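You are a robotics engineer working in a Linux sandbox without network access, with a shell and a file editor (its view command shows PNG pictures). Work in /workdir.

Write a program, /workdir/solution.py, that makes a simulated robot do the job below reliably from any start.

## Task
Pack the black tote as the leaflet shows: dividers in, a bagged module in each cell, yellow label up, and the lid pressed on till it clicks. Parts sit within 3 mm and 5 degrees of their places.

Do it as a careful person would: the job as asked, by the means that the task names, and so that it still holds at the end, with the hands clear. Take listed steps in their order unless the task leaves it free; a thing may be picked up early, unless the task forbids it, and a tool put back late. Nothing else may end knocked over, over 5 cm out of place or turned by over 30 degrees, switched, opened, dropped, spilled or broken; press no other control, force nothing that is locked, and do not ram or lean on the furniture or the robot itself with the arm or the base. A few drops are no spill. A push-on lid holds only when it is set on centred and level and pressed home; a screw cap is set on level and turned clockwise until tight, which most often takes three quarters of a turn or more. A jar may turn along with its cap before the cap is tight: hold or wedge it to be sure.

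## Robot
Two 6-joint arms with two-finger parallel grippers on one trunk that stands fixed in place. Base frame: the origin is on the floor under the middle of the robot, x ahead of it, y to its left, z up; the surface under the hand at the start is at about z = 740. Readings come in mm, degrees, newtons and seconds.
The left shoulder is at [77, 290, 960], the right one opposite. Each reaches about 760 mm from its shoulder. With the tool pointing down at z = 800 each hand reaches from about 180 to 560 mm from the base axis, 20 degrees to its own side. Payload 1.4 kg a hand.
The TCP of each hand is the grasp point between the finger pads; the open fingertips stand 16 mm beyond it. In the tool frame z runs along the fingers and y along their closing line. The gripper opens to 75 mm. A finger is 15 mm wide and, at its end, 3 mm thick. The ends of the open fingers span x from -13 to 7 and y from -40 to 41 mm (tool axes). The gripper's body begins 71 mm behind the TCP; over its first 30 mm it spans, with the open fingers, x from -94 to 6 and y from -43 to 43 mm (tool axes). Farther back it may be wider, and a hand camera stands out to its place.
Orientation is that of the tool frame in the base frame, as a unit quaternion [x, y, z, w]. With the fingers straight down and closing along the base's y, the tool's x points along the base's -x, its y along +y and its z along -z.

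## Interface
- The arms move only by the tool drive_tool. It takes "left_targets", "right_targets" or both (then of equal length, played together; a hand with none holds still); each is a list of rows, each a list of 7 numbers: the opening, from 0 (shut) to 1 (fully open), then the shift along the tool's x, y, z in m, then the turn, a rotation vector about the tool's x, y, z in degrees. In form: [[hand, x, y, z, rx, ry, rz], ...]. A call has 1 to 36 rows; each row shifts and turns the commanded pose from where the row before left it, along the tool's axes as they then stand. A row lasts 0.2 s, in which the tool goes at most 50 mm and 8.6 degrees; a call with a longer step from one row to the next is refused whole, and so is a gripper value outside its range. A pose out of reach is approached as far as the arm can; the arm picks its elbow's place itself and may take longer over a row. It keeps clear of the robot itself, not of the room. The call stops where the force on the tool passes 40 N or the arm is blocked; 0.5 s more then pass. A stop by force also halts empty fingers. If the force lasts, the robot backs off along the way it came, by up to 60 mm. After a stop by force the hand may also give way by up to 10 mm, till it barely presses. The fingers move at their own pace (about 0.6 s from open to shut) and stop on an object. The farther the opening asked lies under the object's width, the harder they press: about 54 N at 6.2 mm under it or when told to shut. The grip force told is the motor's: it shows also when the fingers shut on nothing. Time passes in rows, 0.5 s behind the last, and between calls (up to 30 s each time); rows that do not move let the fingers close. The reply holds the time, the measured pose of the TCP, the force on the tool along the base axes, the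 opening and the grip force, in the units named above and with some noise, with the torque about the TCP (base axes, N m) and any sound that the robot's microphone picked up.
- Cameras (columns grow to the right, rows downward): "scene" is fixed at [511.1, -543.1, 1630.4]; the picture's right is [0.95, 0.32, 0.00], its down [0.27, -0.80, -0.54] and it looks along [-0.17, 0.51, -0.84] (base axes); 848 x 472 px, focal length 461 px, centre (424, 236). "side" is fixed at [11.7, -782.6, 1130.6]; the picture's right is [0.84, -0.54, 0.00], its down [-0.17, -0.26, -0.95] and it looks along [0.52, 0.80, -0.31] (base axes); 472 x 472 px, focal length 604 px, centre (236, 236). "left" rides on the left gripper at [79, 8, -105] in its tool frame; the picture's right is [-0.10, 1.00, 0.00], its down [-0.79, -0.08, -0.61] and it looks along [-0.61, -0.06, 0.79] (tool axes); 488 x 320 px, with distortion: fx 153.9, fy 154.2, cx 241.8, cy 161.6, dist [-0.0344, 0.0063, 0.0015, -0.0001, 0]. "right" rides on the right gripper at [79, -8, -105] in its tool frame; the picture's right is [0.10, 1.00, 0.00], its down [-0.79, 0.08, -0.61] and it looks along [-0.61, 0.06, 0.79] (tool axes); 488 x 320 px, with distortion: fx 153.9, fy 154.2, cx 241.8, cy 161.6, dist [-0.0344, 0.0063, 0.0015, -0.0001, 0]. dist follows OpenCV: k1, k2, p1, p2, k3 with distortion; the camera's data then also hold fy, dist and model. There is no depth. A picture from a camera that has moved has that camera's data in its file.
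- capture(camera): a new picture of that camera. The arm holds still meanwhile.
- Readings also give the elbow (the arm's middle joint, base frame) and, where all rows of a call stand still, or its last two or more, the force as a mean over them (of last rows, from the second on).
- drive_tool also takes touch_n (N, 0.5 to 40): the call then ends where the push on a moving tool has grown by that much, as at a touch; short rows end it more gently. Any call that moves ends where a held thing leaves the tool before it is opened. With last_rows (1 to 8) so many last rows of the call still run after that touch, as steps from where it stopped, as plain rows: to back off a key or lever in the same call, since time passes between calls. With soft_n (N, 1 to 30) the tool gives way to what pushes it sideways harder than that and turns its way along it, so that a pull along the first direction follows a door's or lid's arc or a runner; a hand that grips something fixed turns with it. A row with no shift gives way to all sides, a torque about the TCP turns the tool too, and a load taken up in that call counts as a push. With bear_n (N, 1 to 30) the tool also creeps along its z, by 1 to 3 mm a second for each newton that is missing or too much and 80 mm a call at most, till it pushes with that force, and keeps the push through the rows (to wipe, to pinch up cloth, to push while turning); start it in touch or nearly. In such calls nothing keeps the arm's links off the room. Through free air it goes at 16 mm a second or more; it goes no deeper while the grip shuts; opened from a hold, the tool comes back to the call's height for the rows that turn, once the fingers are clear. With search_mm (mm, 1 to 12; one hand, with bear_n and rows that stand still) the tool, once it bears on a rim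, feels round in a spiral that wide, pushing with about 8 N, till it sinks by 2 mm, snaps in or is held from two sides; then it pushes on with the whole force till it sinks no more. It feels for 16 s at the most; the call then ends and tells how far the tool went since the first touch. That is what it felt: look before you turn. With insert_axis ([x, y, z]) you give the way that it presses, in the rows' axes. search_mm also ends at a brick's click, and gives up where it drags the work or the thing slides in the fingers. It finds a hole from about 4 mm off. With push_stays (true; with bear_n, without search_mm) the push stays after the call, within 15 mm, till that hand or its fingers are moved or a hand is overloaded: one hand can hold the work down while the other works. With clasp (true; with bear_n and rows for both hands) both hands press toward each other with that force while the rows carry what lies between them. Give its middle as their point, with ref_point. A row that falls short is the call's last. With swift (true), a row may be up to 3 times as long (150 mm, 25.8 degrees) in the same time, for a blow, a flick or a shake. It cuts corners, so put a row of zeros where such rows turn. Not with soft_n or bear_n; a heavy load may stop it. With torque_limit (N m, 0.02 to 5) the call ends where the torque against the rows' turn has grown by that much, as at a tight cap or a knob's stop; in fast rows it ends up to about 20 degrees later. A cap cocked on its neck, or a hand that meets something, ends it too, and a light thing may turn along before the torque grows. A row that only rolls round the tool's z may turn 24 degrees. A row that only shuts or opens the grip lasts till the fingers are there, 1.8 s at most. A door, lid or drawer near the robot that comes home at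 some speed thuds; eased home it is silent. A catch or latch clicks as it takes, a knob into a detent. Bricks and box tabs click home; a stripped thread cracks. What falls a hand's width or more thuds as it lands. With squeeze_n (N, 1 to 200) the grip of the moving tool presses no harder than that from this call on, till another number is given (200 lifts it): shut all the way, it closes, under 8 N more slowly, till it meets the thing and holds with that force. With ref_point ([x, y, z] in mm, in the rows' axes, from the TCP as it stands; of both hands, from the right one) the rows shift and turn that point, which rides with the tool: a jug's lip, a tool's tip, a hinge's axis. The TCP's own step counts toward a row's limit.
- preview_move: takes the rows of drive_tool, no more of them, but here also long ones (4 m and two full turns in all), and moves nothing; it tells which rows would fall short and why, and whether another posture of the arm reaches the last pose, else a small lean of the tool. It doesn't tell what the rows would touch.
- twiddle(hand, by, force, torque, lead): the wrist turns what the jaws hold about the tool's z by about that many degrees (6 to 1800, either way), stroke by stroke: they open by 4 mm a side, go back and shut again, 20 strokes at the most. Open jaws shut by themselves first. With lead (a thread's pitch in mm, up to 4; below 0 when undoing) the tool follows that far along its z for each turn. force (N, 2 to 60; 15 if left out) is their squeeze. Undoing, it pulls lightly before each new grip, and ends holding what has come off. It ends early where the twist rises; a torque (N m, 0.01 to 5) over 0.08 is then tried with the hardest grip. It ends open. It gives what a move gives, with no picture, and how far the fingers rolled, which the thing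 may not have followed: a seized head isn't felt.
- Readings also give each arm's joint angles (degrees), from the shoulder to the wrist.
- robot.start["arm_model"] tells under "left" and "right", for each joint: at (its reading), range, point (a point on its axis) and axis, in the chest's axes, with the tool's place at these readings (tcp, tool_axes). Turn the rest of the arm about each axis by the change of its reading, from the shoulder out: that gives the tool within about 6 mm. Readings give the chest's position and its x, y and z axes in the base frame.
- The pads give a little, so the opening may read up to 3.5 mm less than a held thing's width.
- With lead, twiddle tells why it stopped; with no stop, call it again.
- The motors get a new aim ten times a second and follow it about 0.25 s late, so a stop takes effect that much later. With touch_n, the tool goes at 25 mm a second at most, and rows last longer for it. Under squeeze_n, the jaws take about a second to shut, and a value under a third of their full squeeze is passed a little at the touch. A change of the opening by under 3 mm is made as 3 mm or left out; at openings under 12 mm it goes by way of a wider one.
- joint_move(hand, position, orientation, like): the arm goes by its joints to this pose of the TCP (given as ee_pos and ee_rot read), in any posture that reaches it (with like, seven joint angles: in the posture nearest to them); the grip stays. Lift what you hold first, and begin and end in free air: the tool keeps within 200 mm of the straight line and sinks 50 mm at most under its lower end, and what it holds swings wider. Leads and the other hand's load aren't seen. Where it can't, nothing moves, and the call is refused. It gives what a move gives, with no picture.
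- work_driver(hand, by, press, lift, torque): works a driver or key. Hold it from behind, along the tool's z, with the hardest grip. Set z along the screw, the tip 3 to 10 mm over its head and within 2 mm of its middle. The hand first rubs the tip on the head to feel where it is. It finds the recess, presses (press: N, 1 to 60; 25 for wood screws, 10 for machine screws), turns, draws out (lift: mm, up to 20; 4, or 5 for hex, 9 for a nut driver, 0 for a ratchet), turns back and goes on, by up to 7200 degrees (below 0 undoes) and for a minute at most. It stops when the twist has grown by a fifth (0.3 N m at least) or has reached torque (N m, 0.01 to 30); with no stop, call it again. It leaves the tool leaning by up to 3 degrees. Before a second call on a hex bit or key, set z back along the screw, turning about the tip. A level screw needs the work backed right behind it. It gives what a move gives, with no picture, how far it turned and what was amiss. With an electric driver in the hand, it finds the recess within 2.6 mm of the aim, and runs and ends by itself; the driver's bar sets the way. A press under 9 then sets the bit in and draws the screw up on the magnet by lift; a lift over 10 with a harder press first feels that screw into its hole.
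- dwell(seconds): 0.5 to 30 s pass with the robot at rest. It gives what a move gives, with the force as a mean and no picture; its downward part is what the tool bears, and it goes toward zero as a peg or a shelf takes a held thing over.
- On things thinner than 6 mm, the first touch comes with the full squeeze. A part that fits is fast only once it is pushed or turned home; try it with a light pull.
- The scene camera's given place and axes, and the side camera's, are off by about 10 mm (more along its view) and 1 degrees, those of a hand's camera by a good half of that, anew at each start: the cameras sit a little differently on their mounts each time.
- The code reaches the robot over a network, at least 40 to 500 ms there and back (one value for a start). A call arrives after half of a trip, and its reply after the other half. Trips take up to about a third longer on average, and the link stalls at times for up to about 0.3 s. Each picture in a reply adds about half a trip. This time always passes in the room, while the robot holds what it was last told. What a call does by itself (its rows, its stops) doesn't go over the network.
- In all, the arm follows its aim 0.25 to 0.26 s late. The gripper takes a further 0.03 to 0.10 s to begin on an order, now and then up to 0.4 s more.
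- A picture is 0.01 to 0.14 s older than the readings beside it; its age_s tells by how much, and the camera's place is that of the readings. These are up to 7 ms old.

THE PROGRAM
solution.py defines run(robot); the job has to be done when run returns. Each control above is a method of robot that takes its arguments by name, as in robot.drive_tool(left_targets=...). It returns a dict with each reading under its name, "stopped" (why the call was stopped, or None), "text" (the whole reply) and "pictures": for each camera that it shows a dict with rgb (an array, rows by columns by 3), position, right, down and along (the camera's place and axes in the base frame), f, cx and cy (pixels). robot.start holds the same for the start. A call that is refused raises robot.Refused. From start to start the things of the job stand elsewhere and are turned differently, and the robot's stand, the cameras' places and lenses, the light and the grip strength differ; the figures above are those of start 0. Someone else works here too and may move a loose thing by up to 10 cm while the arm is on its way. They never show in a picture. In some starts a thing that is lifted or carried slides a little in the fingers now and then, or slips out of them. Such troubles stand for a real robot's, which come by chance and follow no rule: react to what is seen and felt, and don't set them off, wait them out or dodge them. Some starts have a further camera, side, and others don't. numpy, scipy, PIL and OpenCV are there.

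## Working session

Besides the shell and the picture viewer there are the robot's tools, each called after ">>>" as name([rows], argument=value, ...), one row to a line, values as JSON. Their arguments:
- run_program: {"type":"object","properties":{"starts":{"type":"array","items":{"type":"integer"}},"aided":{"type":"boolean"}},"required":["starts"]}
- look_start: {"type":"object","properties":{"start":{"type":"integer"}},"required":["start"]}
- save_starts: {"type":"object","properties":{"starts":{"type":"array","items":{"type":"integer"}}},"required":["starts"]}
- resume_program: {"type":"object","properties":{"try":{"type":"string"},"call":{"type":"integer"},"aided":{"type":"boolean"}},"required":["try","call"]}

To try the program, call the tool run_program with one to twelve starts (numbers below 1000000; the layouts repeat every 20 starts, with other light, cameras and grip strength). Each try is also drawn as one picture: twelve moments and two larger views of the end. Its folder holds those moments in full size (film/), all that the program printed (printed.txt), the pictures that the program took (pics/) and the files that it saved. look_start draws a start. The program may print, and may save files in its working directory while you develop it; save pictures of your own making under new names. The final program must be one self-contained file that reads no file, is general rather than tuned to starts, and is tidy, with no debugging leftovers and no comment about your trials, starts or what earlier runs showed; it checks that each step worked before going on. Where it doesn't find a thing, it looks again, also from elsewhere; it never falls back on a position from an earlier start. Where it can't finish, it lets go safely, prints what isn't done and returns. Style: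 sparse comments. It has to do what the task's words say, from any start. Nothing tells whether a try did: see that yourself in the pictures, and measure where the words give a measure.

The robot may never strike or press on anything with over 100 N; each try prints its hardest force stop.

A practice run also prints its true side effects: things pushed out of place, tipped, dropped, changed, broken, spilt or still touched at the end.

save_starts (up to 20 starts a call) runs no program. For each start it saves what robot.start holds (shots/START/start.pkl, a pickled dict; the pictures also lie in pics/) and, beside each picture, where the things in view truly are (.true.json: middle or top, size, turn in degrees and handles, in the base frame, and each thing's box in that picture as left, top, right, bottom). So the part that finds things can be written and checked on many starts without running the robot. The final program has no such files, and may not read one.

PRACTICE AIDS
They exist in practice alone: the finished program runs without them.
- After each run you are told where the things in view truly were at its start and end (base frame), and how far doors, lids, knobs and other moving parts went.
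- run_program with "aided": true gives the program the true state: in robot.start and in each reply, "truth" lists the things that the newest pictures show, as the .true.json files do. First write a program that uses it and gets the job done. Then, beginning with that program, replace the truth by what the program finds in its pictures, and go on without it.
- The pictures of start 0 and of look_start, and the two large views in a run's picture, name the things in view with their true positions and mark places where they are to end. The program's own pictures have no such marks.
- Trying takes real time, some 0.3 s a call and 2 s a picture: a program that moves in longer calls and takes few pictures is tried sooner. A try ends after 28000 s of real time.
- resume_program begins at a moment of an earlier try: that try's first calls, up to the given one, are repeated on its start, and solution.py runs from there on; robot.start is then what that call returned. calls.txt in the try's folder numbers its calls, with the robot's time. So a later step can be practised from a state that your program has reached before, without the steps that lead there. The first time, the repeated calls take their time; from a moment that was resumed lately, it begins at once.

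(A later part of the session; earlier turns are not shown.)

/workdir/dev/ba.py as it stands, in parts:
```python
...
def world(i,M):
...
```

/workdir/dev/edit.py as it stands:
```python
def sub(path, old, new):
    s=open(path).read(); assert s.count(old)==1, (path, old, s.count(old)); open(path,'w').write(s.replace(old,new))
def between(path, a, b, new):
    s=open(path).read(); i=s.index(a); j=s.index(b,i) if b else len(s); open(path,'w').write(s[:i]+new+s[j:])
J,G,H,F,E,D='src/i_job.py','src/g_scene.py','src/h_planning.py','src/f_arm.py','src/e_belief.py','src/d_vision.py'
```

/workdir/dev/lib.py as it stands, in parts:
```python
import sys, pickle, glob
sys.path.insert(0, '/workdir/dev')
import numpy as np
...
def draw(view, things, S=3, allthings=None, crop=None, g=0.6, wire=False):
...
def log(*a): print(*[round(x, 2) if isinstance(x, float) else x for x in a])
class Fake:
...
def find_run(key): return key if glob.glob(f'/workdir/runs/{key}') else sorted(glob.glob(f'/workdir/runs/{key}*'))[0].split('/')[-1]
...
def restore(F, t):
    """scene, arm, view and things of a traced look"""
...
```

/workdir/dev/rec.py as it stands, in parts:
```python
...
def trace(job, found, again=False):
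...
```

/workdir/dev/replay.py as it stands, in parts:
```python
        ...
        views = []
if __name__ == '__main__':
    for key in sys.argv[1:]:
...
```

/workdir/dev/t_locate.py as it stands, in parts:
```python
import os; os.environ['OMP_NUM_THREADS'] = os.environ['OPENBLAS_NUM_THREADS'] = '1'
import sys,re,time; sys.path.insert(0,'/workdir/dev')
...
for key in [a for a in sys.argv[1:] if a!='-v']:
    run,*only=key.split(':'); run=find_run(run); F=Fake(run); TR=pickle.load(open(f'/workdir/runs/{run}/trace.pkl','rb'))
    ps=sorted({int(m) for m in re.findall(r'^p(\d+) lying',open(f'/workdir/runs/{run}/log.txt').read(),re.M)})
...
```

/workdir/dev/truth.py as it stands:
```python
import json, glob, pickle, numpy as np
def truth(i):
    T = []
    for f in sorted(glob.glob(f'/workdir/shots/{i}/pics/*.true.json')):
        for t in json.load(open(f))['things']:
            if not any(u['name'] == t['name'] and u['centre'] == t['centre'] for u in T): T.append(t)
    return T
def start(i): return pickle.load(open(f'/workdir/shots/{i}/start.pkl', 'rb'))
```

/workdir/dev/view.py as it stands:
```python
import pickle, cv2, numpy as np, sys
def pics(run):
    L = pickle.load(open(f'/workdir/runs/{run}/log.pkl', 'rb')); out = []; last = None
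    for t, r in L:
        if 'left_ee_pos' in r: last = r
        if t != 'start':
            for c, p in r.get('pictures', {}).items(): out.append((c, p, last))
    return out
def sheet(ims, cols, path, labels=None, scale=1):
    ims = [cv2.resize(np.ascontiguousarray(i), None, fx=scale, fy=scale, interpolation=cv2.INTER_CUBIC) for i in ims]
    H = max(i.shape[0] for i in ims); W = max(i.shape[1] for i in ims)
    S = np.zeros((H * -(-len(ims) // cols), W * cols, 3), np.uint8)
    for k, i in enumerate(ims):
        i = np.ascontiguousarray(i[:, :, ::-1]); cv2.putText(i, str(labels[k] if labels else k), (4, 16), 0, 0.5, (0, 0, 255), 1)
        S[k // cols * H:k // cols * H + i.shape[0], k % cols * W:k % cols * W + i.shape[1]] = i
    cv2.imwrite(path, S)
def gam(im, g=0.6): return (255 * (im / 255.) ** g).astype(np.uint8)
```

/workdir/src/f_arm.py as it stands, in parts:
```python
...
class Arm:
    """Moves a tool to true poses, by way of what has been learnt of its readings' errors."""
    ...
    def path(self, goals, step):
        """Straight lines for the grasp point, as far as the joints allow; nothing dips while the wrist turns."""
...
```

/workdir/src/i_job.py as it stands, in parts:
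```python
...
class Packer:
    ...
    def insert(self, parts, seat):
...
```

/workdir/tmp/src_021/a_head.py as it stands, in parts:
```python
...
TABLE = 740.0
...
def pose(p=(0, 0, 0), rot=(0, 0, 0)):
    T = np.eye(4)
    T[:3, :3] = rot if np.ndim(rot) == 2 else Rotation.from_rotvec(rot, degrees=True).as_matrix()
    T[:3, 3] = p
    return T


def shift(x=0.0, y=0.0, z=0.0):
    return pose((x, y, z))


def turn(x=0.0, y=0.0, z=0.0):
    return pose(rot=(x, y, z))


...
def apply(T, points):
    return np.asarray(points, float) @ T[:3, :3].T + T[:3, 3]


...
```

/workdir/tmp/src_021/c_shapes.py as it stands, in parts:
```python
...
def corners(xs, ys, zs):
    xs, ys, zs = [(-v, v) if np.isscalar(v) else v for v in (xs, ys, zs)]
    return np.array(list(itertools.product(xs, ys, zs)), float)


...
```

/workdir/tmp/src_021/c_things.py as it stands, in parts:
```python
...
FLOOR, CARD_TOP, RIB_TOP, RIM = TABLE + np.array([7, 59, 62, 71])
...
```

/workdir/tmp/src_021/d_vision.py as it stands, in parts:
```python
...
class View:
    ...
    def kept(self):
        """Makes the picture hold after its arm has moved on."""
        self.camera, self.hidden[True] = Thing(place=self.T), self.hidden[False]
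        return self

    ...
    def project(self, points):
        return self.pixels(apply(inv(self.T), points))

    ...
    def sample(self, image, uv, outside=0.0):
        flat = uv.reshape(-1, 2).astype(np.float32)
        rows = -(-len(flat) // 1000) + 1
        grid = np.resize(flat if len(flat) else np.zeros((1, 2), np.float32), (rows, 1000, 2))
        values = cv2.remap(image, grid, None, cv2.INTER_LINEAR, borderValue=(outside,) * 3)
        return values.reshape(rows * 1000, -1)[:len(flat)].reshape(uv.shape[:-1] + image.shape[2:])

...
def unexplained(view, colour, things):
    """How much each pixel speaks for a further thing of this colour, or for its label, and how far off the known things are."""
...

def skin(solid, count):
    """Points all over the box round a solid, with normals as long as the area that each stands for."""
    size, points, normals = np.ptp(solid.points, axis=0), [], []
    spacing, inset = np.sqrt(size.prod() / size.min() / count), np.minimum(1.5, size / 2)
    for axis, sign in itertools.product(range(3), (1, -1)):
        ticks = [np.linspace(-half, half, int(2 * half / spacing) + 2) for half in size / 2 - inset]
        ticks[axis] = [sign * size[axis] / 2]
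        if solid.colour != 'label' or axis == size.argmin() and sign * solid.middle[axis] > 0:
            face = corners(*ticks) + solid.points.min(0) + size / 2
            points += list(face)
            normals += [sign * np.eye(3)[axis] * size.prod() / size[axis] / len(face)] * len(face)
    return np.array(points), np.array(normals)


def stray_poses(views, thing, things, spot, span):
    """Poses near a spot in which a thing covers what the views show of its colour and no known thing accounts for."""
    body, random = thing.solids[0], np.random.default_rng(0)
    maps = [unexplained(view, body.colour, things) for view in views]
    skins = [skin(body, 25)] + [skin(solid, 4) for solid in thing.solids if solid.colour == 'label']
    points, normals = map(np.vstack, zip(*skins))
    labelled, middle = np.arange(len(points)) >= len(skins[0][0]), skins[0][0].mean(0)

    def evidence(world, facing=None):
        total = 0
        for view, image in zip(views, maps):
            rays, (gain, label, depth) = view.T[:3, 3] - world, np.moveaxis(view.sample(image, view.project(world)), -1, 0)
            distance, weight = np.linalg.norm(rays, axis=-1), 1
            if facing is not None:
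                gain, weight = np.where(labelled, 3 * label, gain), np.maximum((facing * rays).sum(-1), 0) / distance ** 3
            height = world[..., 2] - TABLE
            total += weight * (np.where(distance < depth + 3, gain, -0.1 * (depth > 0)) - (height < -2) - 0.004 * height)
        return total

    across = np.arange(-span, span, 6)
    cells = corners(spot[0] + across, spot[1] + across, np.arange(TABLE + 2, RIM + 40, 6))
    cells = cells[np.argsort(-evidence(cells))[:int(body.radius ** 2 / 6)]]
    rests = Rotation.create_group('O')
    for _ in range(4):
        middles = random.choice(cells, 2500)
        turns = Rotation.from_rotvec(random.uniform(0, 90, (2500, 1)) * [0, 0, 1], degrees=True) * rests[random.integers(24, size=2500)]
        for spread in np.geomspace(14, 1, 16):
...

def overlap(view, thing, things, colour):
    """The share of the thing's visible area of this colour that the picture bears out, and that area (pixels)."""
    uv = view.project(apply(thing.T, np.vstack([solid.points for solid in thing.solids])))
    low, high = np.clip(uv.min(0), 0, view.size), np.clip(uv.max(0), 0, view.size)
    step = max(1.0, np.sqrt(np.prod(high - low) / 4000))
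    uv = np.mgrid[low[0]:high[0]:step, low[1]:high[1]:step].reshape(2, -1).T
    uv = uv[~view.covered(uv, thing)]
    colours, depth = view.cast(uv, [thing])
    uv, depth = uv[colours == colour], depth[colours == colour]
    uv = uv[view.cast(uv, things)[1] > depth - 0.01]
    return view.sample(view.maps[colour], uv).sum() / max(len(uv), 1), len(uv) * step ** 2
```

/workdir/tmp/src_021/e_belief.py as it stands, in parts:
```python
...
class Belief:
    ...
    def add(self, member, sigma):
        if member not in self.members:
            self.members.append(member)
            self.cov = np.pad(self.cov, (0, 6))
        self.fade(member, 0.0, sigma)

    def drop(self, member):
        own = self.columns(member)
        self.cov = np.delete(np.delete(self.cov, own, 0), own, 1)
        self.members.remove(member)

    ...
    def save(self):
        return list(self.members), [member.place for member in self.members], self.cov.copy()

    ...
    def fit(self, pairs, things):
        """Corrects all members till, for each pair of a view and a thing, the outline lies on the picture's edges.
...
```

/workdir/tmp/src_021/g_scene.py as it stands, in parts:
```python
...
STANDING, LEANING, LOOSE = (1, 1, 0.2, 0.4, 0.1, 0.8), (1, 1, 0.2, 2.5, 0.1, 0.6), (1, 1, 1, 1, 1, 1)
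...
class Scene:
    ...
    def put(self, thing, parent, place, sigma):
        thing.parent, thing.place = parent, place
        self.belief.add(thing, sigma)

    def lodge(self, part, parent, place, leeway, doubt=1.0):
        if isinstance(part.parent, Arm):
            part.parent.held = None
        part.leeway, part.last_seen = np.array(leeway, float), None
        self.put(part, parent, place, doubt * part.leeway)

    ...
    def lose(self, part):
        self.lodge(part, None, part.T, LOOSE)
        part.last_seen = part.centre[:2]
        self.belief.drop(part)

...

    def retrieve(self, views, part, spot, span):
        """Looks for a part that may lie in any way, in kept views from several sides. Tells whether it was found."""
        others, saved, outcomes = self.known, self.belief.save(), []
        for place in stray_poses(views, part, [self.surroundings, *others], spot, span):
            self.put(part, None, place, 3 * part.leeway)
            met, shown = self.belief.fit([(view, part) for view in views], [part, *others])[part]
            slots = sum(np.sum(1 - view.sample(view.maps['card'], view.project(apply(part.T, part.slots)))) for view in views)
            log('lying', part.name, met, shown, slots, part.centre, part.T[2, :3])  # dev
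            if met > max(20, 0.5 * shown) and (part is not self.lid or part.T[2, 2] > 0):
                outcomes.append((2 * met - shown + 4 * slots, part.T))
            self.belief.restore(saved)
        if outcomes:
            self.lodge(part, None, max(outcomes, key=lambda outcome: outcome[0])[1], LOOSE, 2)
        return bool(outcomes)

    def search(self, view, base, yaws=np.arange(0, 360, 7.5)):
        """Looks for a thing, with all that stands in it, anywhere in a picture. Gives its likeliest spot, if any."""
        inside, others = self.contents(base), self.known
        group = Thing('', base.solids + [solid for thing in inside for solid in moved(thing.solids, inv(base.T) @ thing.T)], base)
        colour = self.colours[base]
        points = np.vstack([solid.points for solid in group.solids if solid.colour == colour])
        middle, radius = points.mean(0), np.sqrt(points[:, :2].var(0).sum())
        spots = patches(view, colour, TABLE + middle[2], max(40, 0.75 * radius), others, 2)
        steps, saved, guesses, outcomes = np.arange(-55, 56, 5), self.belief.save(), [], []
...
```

View /tmp/a.png

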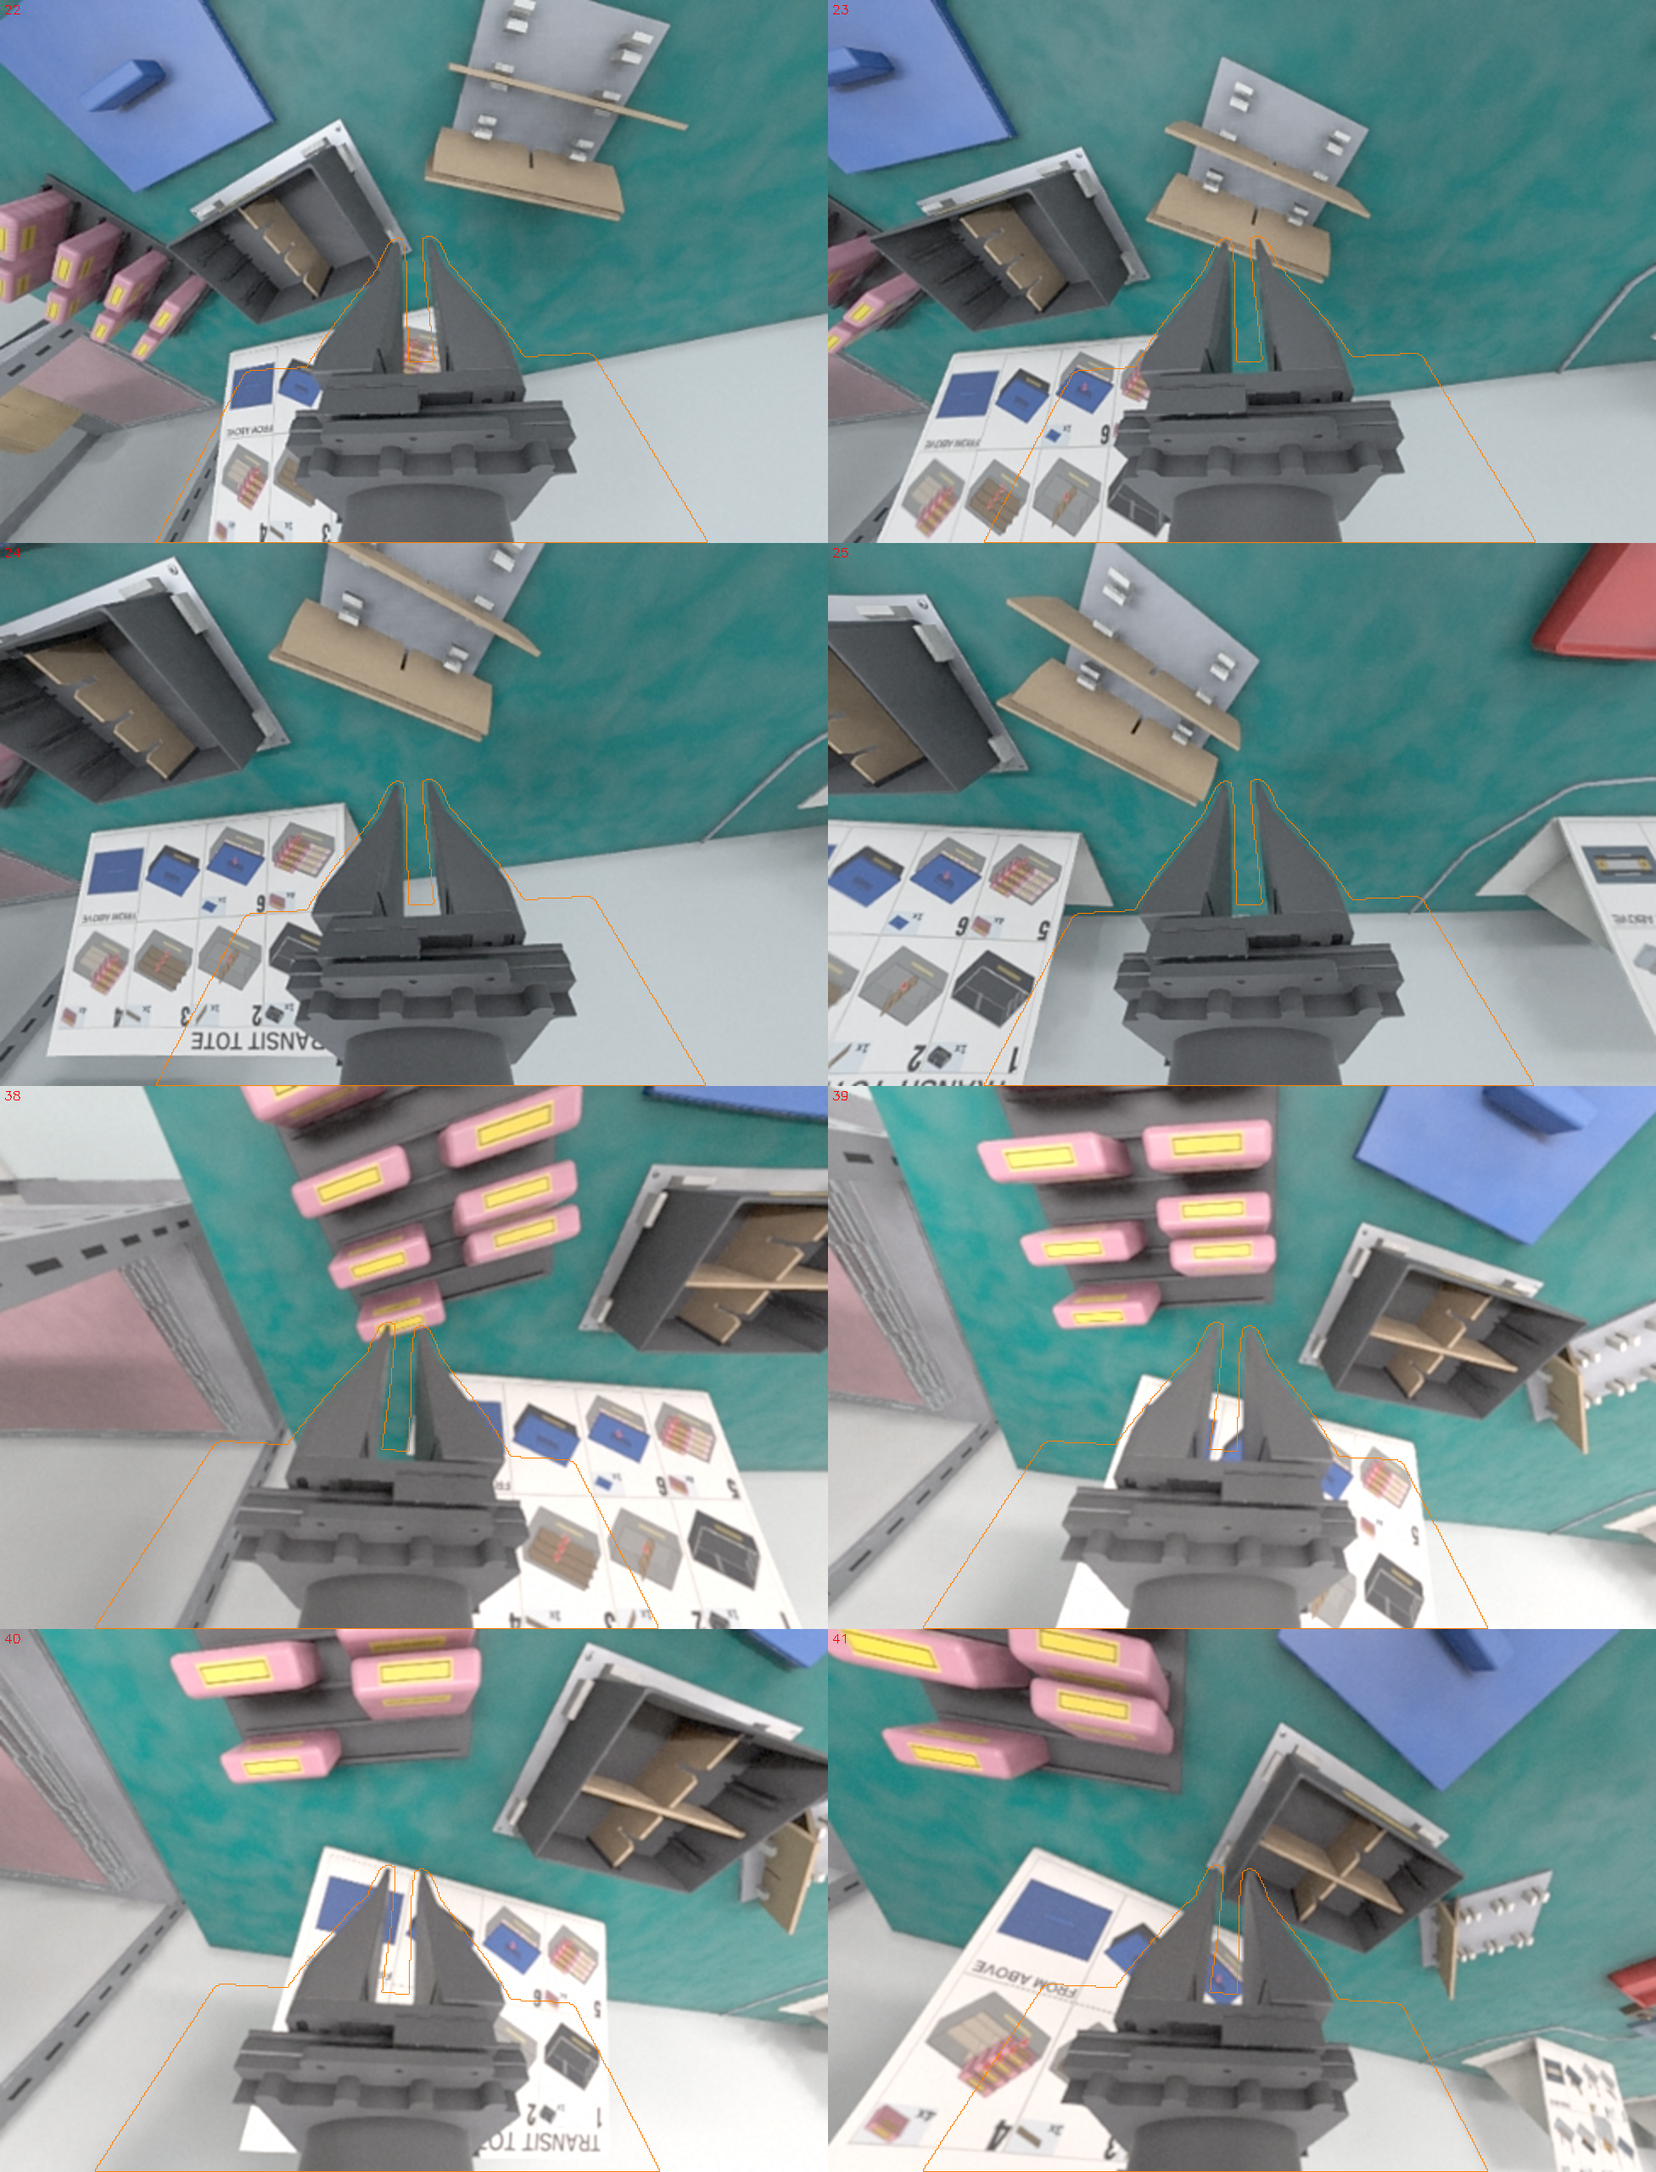

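View /tmp/b.png

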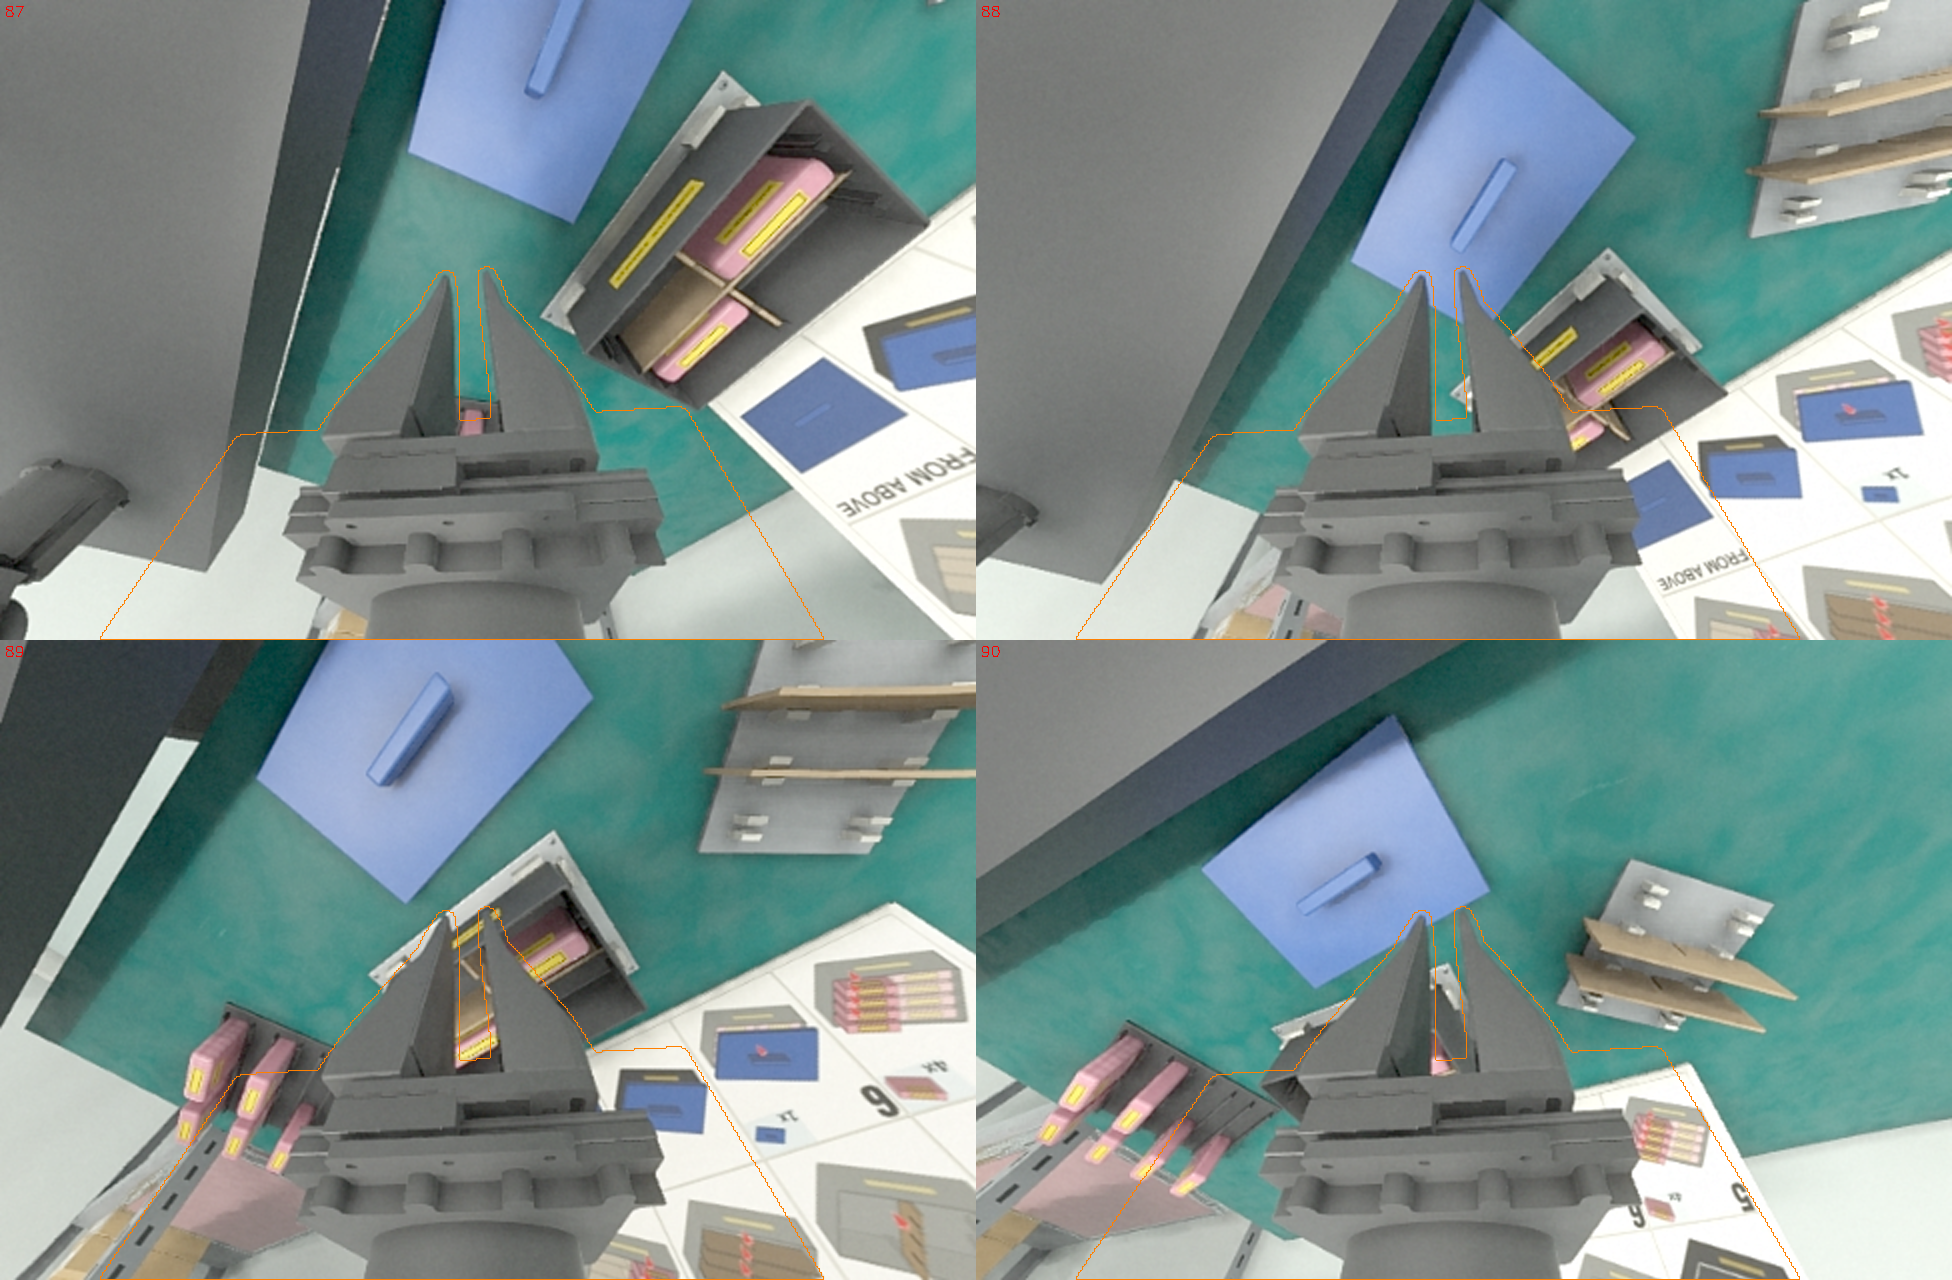

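```bash
cd /workdir && python3 dev/t_locate.py 021_start12:90:96 021_start0:25:41 -v
```

```text
lying lid 170 376 0.0 [234.22 144.97 725.6 ] [-0.02  0.05 -1.  ]
lying lid 170 376 0.0 [232.85 145.17 750.57] [-0.02 -0.05  1.  ]
lying lid 165 422 0.0 [233.27 145.38 750.05] [-0.02 -0.03  1.  ]
lying lid 165 422 0.0 [234.06 144.98 725.06] [-0.02  0.03 -1.  ]
lying lid 153 421 0.0 [233.29 145.27 749.8 ] [0.01 0.03 1.  ]
lying lid 153 421 0.0 [233.97 145.07 724.81] [ 0.01 -0.03 -1.  ]
lying lid 152 421 0.0 [233.12 145.19 749.99] [0.01 0.04 1.  ]
lying lid 152 421 0.0 [234.03 145.11 725.01] [ 0.01 -0.04 -1.  ]
start12 90 lid NOT FOUND
lying lid 146 427 0.0 [231.11 145.79 749.69] [-0.   -0.02  1.  ]
lying lid 146 427 0.0 [231.6  145.81 724.69] [-0.    0.02 -1.  ]
lying lid 140 419 0.0 [230.32 146.09 723.85] [-0.01  0.01 -1.  ]
lying lid 140 419 0.0 [230.14 146.21 748.85] [-0.01 -0.01  1.  ]
lying lid 141 431 0.0 [230.74 146.25 723.85] [-0.  0. -1.]
lying lid 141 431 0.0 [230.81 146.22 748.85] [-0. -0.  1.]
lying lid 141 418 0.0 [230.25 146.1  723.8 ] [-0.01  0.01 -1.  ]
lying lid 141 418 0.0 [229.9  146.25 748.8 ] [-0.01 -0.01  1.  ]
start12 96 lid NOT FOUND
lying long divider 294 465 0.034654677 [503.59 224.7  765.83] [0.03 0.73 0.68]
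lying long divider 308 451 0.0 [503.49 224.74 765.92] [ 0.03 -0.73 -0.68]
lying long divider 127 416 0.0 [509.95 224.86 759.52] [-0.01 -1.   -0.06]
lying long divider 265 430 0.0 [510.99 224.99 752.45] [-0.    0.99 -0.15]
lying long divider 130 438 0.0 [511.43 227.34 762.02] [-0.05  0.99 -0.13]
lying long divider 181 460 0.0 [510.16 227.7  754.91] [-0.07 -0.99  0.15]
lying long divider 180 460 0.0 [510.06 227.61 754.92] [0.06 0.99 0.15]
lying long divider 135 438 0.0 [510.83 226.57 762.16] [ 0.04 -0.99 -0.13]
start0 25 long divider err [-4.5 -6.3 -2.1] tilt 133 true 32 6s
lying long divider 0 0 12.0 [314.87 362.65 731.05] [-0.   -0.31  0.95]
lying long divider 0 0 12.0 [314.87 362.65 731.05] [-0.    0.31 -0.95]
lying long divider 0 0 12.0 [308.9  353.3  730.99] [-0.    0.32 -0.95]
lying long divider 0 0 12.0 [308.9  353.3  730.99] [-0.   -0.32  0.95]
lying long divider 0 0 12.0 [319.62 371.37 737.44] [ 0.   -1.   -0.04]
lying long divider 0 0 12.0 [319.62 371.37 737.44] [0.   1.   0.04]
lying long divider 0 0 12.0 [328.82 390.27 746.3 ] [ 0.    0.29 -0.96]
lying long divider 0 0 12.0 [328.82 390.27 746.3 ] [ 0.   -0.29  0.96]
start0 25 long divider NOT FOUND
lying module 146 433 0.0 [ 431.88 -253.17  774.23] [ 0.32 -0.73  0.61]
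lying module 94 319 0.0 [ 430.15 -253.33  776.02] [ 0.32  0.73 -0.6 ]
lying module 84 328 0.0 [ 433.58 -252.26  764.02] [-0.04 -0.94 -0.33]
lying module 107 414 0.0 [ 433.18 -251.36  764.16] [-0.05  0.94  0.34]
lying module 140 423 0.0 [ 429.76 -253.38  773.84] [ 0.26 -0.79  0.55]
lying module 97 313 0.0 [ 430.17 -253.23  773.15] [ 0.29  0.78 -0.55]
lying module 95 316 0.0 [ 430.02 -253.55  777.28] [ 0.38  0.71 -0.6 ]
lying module 143 431 0.0 [ 432.06 -253.46  775.24] [ 0.38 -0.7   0.6 ]
start0 41 module NOT FOUND
lying module 160 443 0.0 [ 431.82 -252.83  776.43] [ 0.31 -0.72  0.62]
lying module 110 326 0.0 [ 429.89 -252.49  777.32] [ 0.3   0.76 -0.58]
lying module 90 328 0.0 [ 434.76 -252.44  760.59] [-0.04 -0.95 -0.32]
lying module 106 412 0.0 [ 434.32 -251.53  761.99] [-0.05  0.94  0.35]
lying module 136 424 0.0 [ 429.93 -253.44  774.58] [ 0.27 -0.79  0.55]
lying module 93 318 0.0 [ 430.04 -252.54  774.14] [ 0.28  0.8  -0.53]
lying module 112 322 0.0 [ 429.5  -252.33  780.07] [ 0.37  0.74 -0.57]
lying module 156 435 0.0 [ 431.76 -253.16  777.76] [ 0.38 -0.7   0.61]
start0 41 module NOT FOUND
```

```bash
cd /workdir && cat > dev/t_stray.py <<'EOF'
"""t_stray.py run:p [lose idx…]: draws the first stray pose before and after the edge fit"""
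import os; os.environ['OMP_NUM_THREADS'] = os.environ['OPENBLAS_NUM_THREADS'] = '1'
import sys,re,time; sys.path.insert(0,'/workdir/dev')
from lib import *
def case(key):
    run,p=key.split(':'); p=int(p); run=find_run(run); F=Fake(run); TR=pickle.load(open(f'/workdir/runs/{run}/trace.pkl','rb'))
    views=[]; found=collections.defaultdict(lambda:np.zeros(2,int))
    for i in range(p-3,p+1):
        sc,arm,v=restore(F,TR[i]); views.append(v.kept())
        for k,T,h,f in TR[i]['things']: found[k]+=f
    now={x[0] for x in TR[p]['things']}
    k,T=next((x[0],x[1]) for t in TR[p::-1] for x in t['things'] if x[0] not in now)
    return sc,views,sc.all[k],T,found,F.L[TR[p]['call']][1]['truth'],TR,p
if __name__=='__main__':
    sc,views,part,T,found,tr,TR,p=case(sys.argv[1])
    print([(sc.all[k].name,k,tuple(f)) for k,f in found.items()])
    print([(x['name'],x['centre'],x.get('yaw'),x.get('tilt')) for x in tr if part.name in x['name']])
    print('later', [(t_[1][:3,3],t_[3]) for t in TR[p+1:p+3] for t_ in t['things'] if sc.all[t_[0]] is part])
    for k in sys.argv[2:]: sc.lose(sc.all[int(k)])
    others=sc.known
    place=next(stray_poses(views,part,[sc.surroundings,*others],apply(T,[0,0,26])[:2],140))
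    sc.put(part,None,place,3*part.leeway); print(part.centre,part.T[2,:3])
    ims=[draw(v,[part]+others,2) for v in views]
    sheet(ims,2,'/tmp/a.png',range(4))
EOF
python3 dev/t_stray.py 021_start12:96
```

```text
[('nest', 0, (np.int64(158), np.int64(188))), ('tote', 1, (np.int64(227), np.int64(253))), ('divider holder', 3, (np.int64(161), np.int64(192))), ('short divider', 4, (np.int64(59), np.int64(64))), ('long divider', 5, (np.int64(301), np.int64(306))), ('long divider', 6, (np.int64(268), np.int64(301))), ('long divider', 7, (np.int64(123), np.int64(166))), ('bag holder', 8, (np.int64(55), np.int64(55))), ('module', 9, (np.int64(0), np.int64(0))), ('module', 10, (np.int64(0), np.int64(0))), ('module', 11, (np.int64(11), np.int64(13))), ('module', 12, (np.int64(13), np.int64(17))), ('module', 13, (np.int64(190), np.int64(195))), ('module', 14, (np.int64(61), np.int64(63))), ('module', 15, (np.int64(37), np.int64(37))), ('module', 16, (np.int64(34), np.int64(38)))]
[('blue lid', [240.0, 146.0, 758.0], -82.0, 0)]
later [(array([229.85, 148.16, 751.72]), (79, 147)), (array([229.77, 148.22, 751.1 ]), (52, 137))]
[230.47 147.66 749.68] [-0.   -0.02  1.  ]
```

View /tmp/a.png

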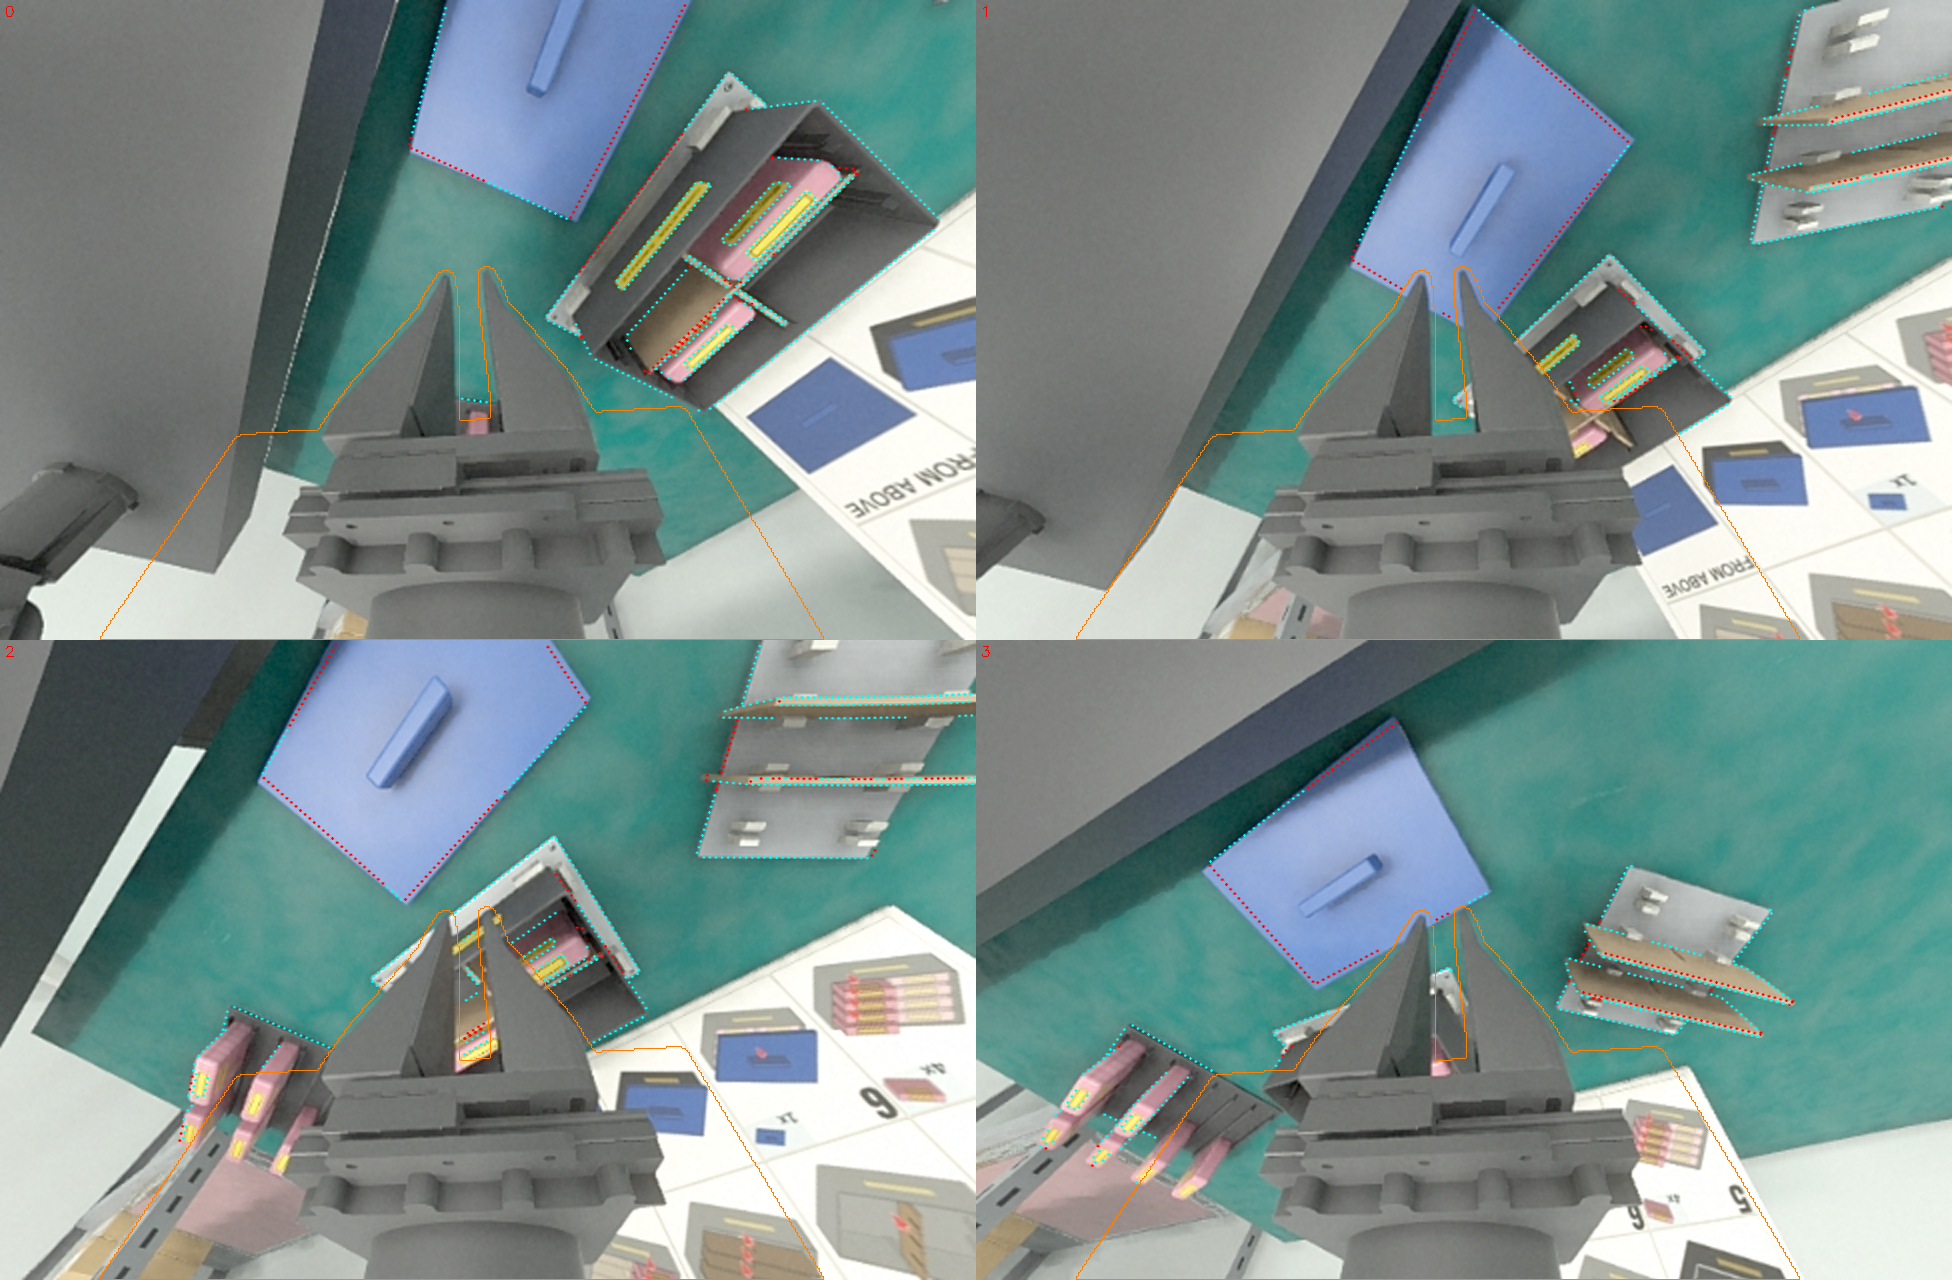

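```bash
cd /workdir && cat > /tmp/e1.py <<'EOF'
from edit import *
between(D, 'def skin(solid, count):', 'def overlap(', '''def skin(solid, count):
    """Points all over the box round a solid, with normals as long as the area that each stands for."""
    size, points, normals = np.ptp(solid.points, axis=0), [], []
    cells = np.ceil(size / np.sqrt(size.prod() / size.min() / count))
    for axis, sign in itertools.product(range(3), (1, -1)):
        ticks = [(np.arange(n) + 0.5 - n / 2) * extent / n for n, extent in zip(cells, size)]
        ticks[axis] = [sign * size[axis] / 2]
        if solid.colour != 'label' or axis == size.argmin() and sign * solid.middle[axis] > 0:
            face = corners(*ticks) + solid.points.min(0) + size / 2
            points += list(face)
            normals += [sign * np.eye(3)[axis] * size.prod() / size[axis] / len(face)] * len(face)
    return np.array(points), np.array(normals)


def stray_poses(views, thing, things, spot, span):
    """Poses near a spot in which a thing covers what the views show of its colour and no known thing accounts for."""
    body, random = thing.solids[0], np.random.default_rng(0)
    maps, middle = [unexplained(view, body.colour, things) for view in views], body.middle

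    def evidence(world, facing=None, labelled=None):
        total = 0
        for view, image in zip(views, maps):
            rays, (gain, label, depth) = view.T[:3, 3] - world, np.moveaxis(view.sample(image, view.project(world)), -1, 0)
            distance, weight = np.linalg.norm(rays, axis=-1), 1
            if facing is not None:
                gain, weight = np.where(labelled, 3 * label, gain), np.maximum((facing * rays).sum(-1), 0) / distance ** 3
            height = world[..., 2] - TABLE
            total += weight * (np.where(distance < depth + 3, gain, -0.1 * (depth > 0)) - (height < -2) - 0.004 * height)
        return total

    def bettered(middles, turns, count, spreads, kept):
        skins = [skin(body, count)] + [skin(solid, count / 4) for solid in thing.solids if solid.colour == 'label']
        points, normals = map(np.vstack, zip(*skins))
        for spread in spreads:
            axes = turns.as_matrix().transpose(0, 2, 1)
            scores = evidence(middles[:, None] + (points - middle) @ axes, normals @ axes, np.arange(len(points)) >= len(skins[0][0]))
            picks = np.resize(np.argsort(-scores.sum(1))[:kept], 16 * kept)
            steps = random.normal(0, spread, (len(picks), 6)) * random.random((len(picks), 6)) ** 2
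            steps[:kept] = 0
            middles, turns = middles[picks] + steps[:, :3], Rotation.from_rotvec(2 * steps[:, 3:], degrees=True) * turns[picks]
        return middles[:kept], turns[:kept]

    across = np.arange(-span, span, 6)
    cells = corners(spot[0] + across, spot[1] + across, np.arange(TABLE + 2, RIM + 40, 6))
    cells = cells[np.argsort(-evidence(cells))[:int(body.radius ** 2 / 6)]]
    for rests in np.tile(np.arange(24).reshape(6, 4), (1, 1)):
        turns = Rotation.from_rotvec(random.uniform(0, 90, (1500, 1)) * [0, 0, 1], degrees=True) * Rotation.create_group('O')[random.integers(24, size=1500)]
        rough = bettered(random.choice(cells, 1500), turns, 30, np.geomspace(14, 4, 9), 16)
        middles, turns = bettered(*rough, 120, np.geomspace(5, 1, 9), 6)
        for flip in np.eye(4), turn(x=180):
            yield pose(middles[0], turns[0].as_matrix()) @ flip @ shift(*-middle)


''')
between(G, '    def retrieve(', '    def search(', '''    def retrieve(self, views, part, spot, span):
        """Looks for a part that may lie in any way, in kept views from several sides. Tells whether it was found."""
        others, outcomes = self.known, []
        for view in views:
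            self.belief.add(view.camera, 1.5 * Arm.SAG)
        saved = self.belief.save()
        for place in stray_poses(views, part, [self.surroundings, *others], spot, span):
            self.put(part, None, place, 5 * part.leeway)
            met, shown = self.belief.fit([(view, part) for view in views], [part, *others])[part]
            slots = sum(np.sum(1 - view.sample(view.maps['card'], view.project(apply(part.T, part.slots)), 1.0)) for view in views)
            log('lying', part.name, met, shown, slots, part.centre, part.T[2, :3])  # dev
            if met > max(20, 0.5 * shown) and (part is not self.lid or part.T[2, 2] > 0):
                outcomes.append((2 * met - shown + 4 * slots, part.T))
            self.belief.restore(saved)
        for view in views:
            self.belief.drop(view.camera)
        if outcomes:
            self.lodge(part, None, max(outcomes, key=lambda outcome: outcome[0])[1], LOOSE, 2)
        return bool(outcomes)

''')
EOF
PYTHONPATH=dev python3 /tmp/e1.py; (python3 dev/t_locate.py 021_start12 021_start26 > /tmp/o1 &  python3 dev/t_locate.py 021_start0:9:25:41:54 021_start3:9:15:21 > /tmp/o2; wait; cat /tmp/o1 /tmp/o2)
```

```text
start12 10 short divider err [-8.6  3.2  0.5] tilt 10 true 10 8s
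start12 26 long divider err [-8.4  2.8 -0.6] tilt 6 true 6 8s
start12 42 module err [-7.9  0.9 -0.9] tilt 1 true 0 8s
start12 66 module err [-7.5  0.9  0.2] tilt 87 true 90 8s
start12 90 lid err [-9.4  2.7 -1.4] tilt 4 true 0 6s
start12 96 lid err [-8.4  3.1  0.4] tilt 5 true 0 6s
start12 105 lid err [-7.6  5.1  2.2] tilt 4 true 0 6s
start12 113 lid err [-8.1  3.5 -0.8] tilt 5 true 0 6s
start26 9 short divider err [-11.9   4.8  -0.1] tilt 2 true 0 7s
start26 25 long divider err [-10.5   5.1  -0.6] tilt 8 true 9 8s
start0 9 short divider err [-5.8 -1.3 -0.9] tilt 10 true 10 7s
start0 25 long divider err [-4.6 -3.8  8. ] tilt 44 true 32 6s
start0 25 long divider NOT FOUND
start0 41 module err [ 1.1  1.5 -1. ] tilt 117 true 21 9s
start0 41 module NOT FOUND
start0 54 module err [1.5 2.5 0.6] tilt 119 true 21 8s
start0 54 module NOT FOUND
start3 9 short divider err [1.7 3.2 1.9] tilt 119 true 119 7s
start3 15 short divider err [-0.9  1.6  3.8] tilt 91 true 90 6s
start3 21 short divider err [-0.5  1.8  3.7] tilt 90 true 90 6s
```

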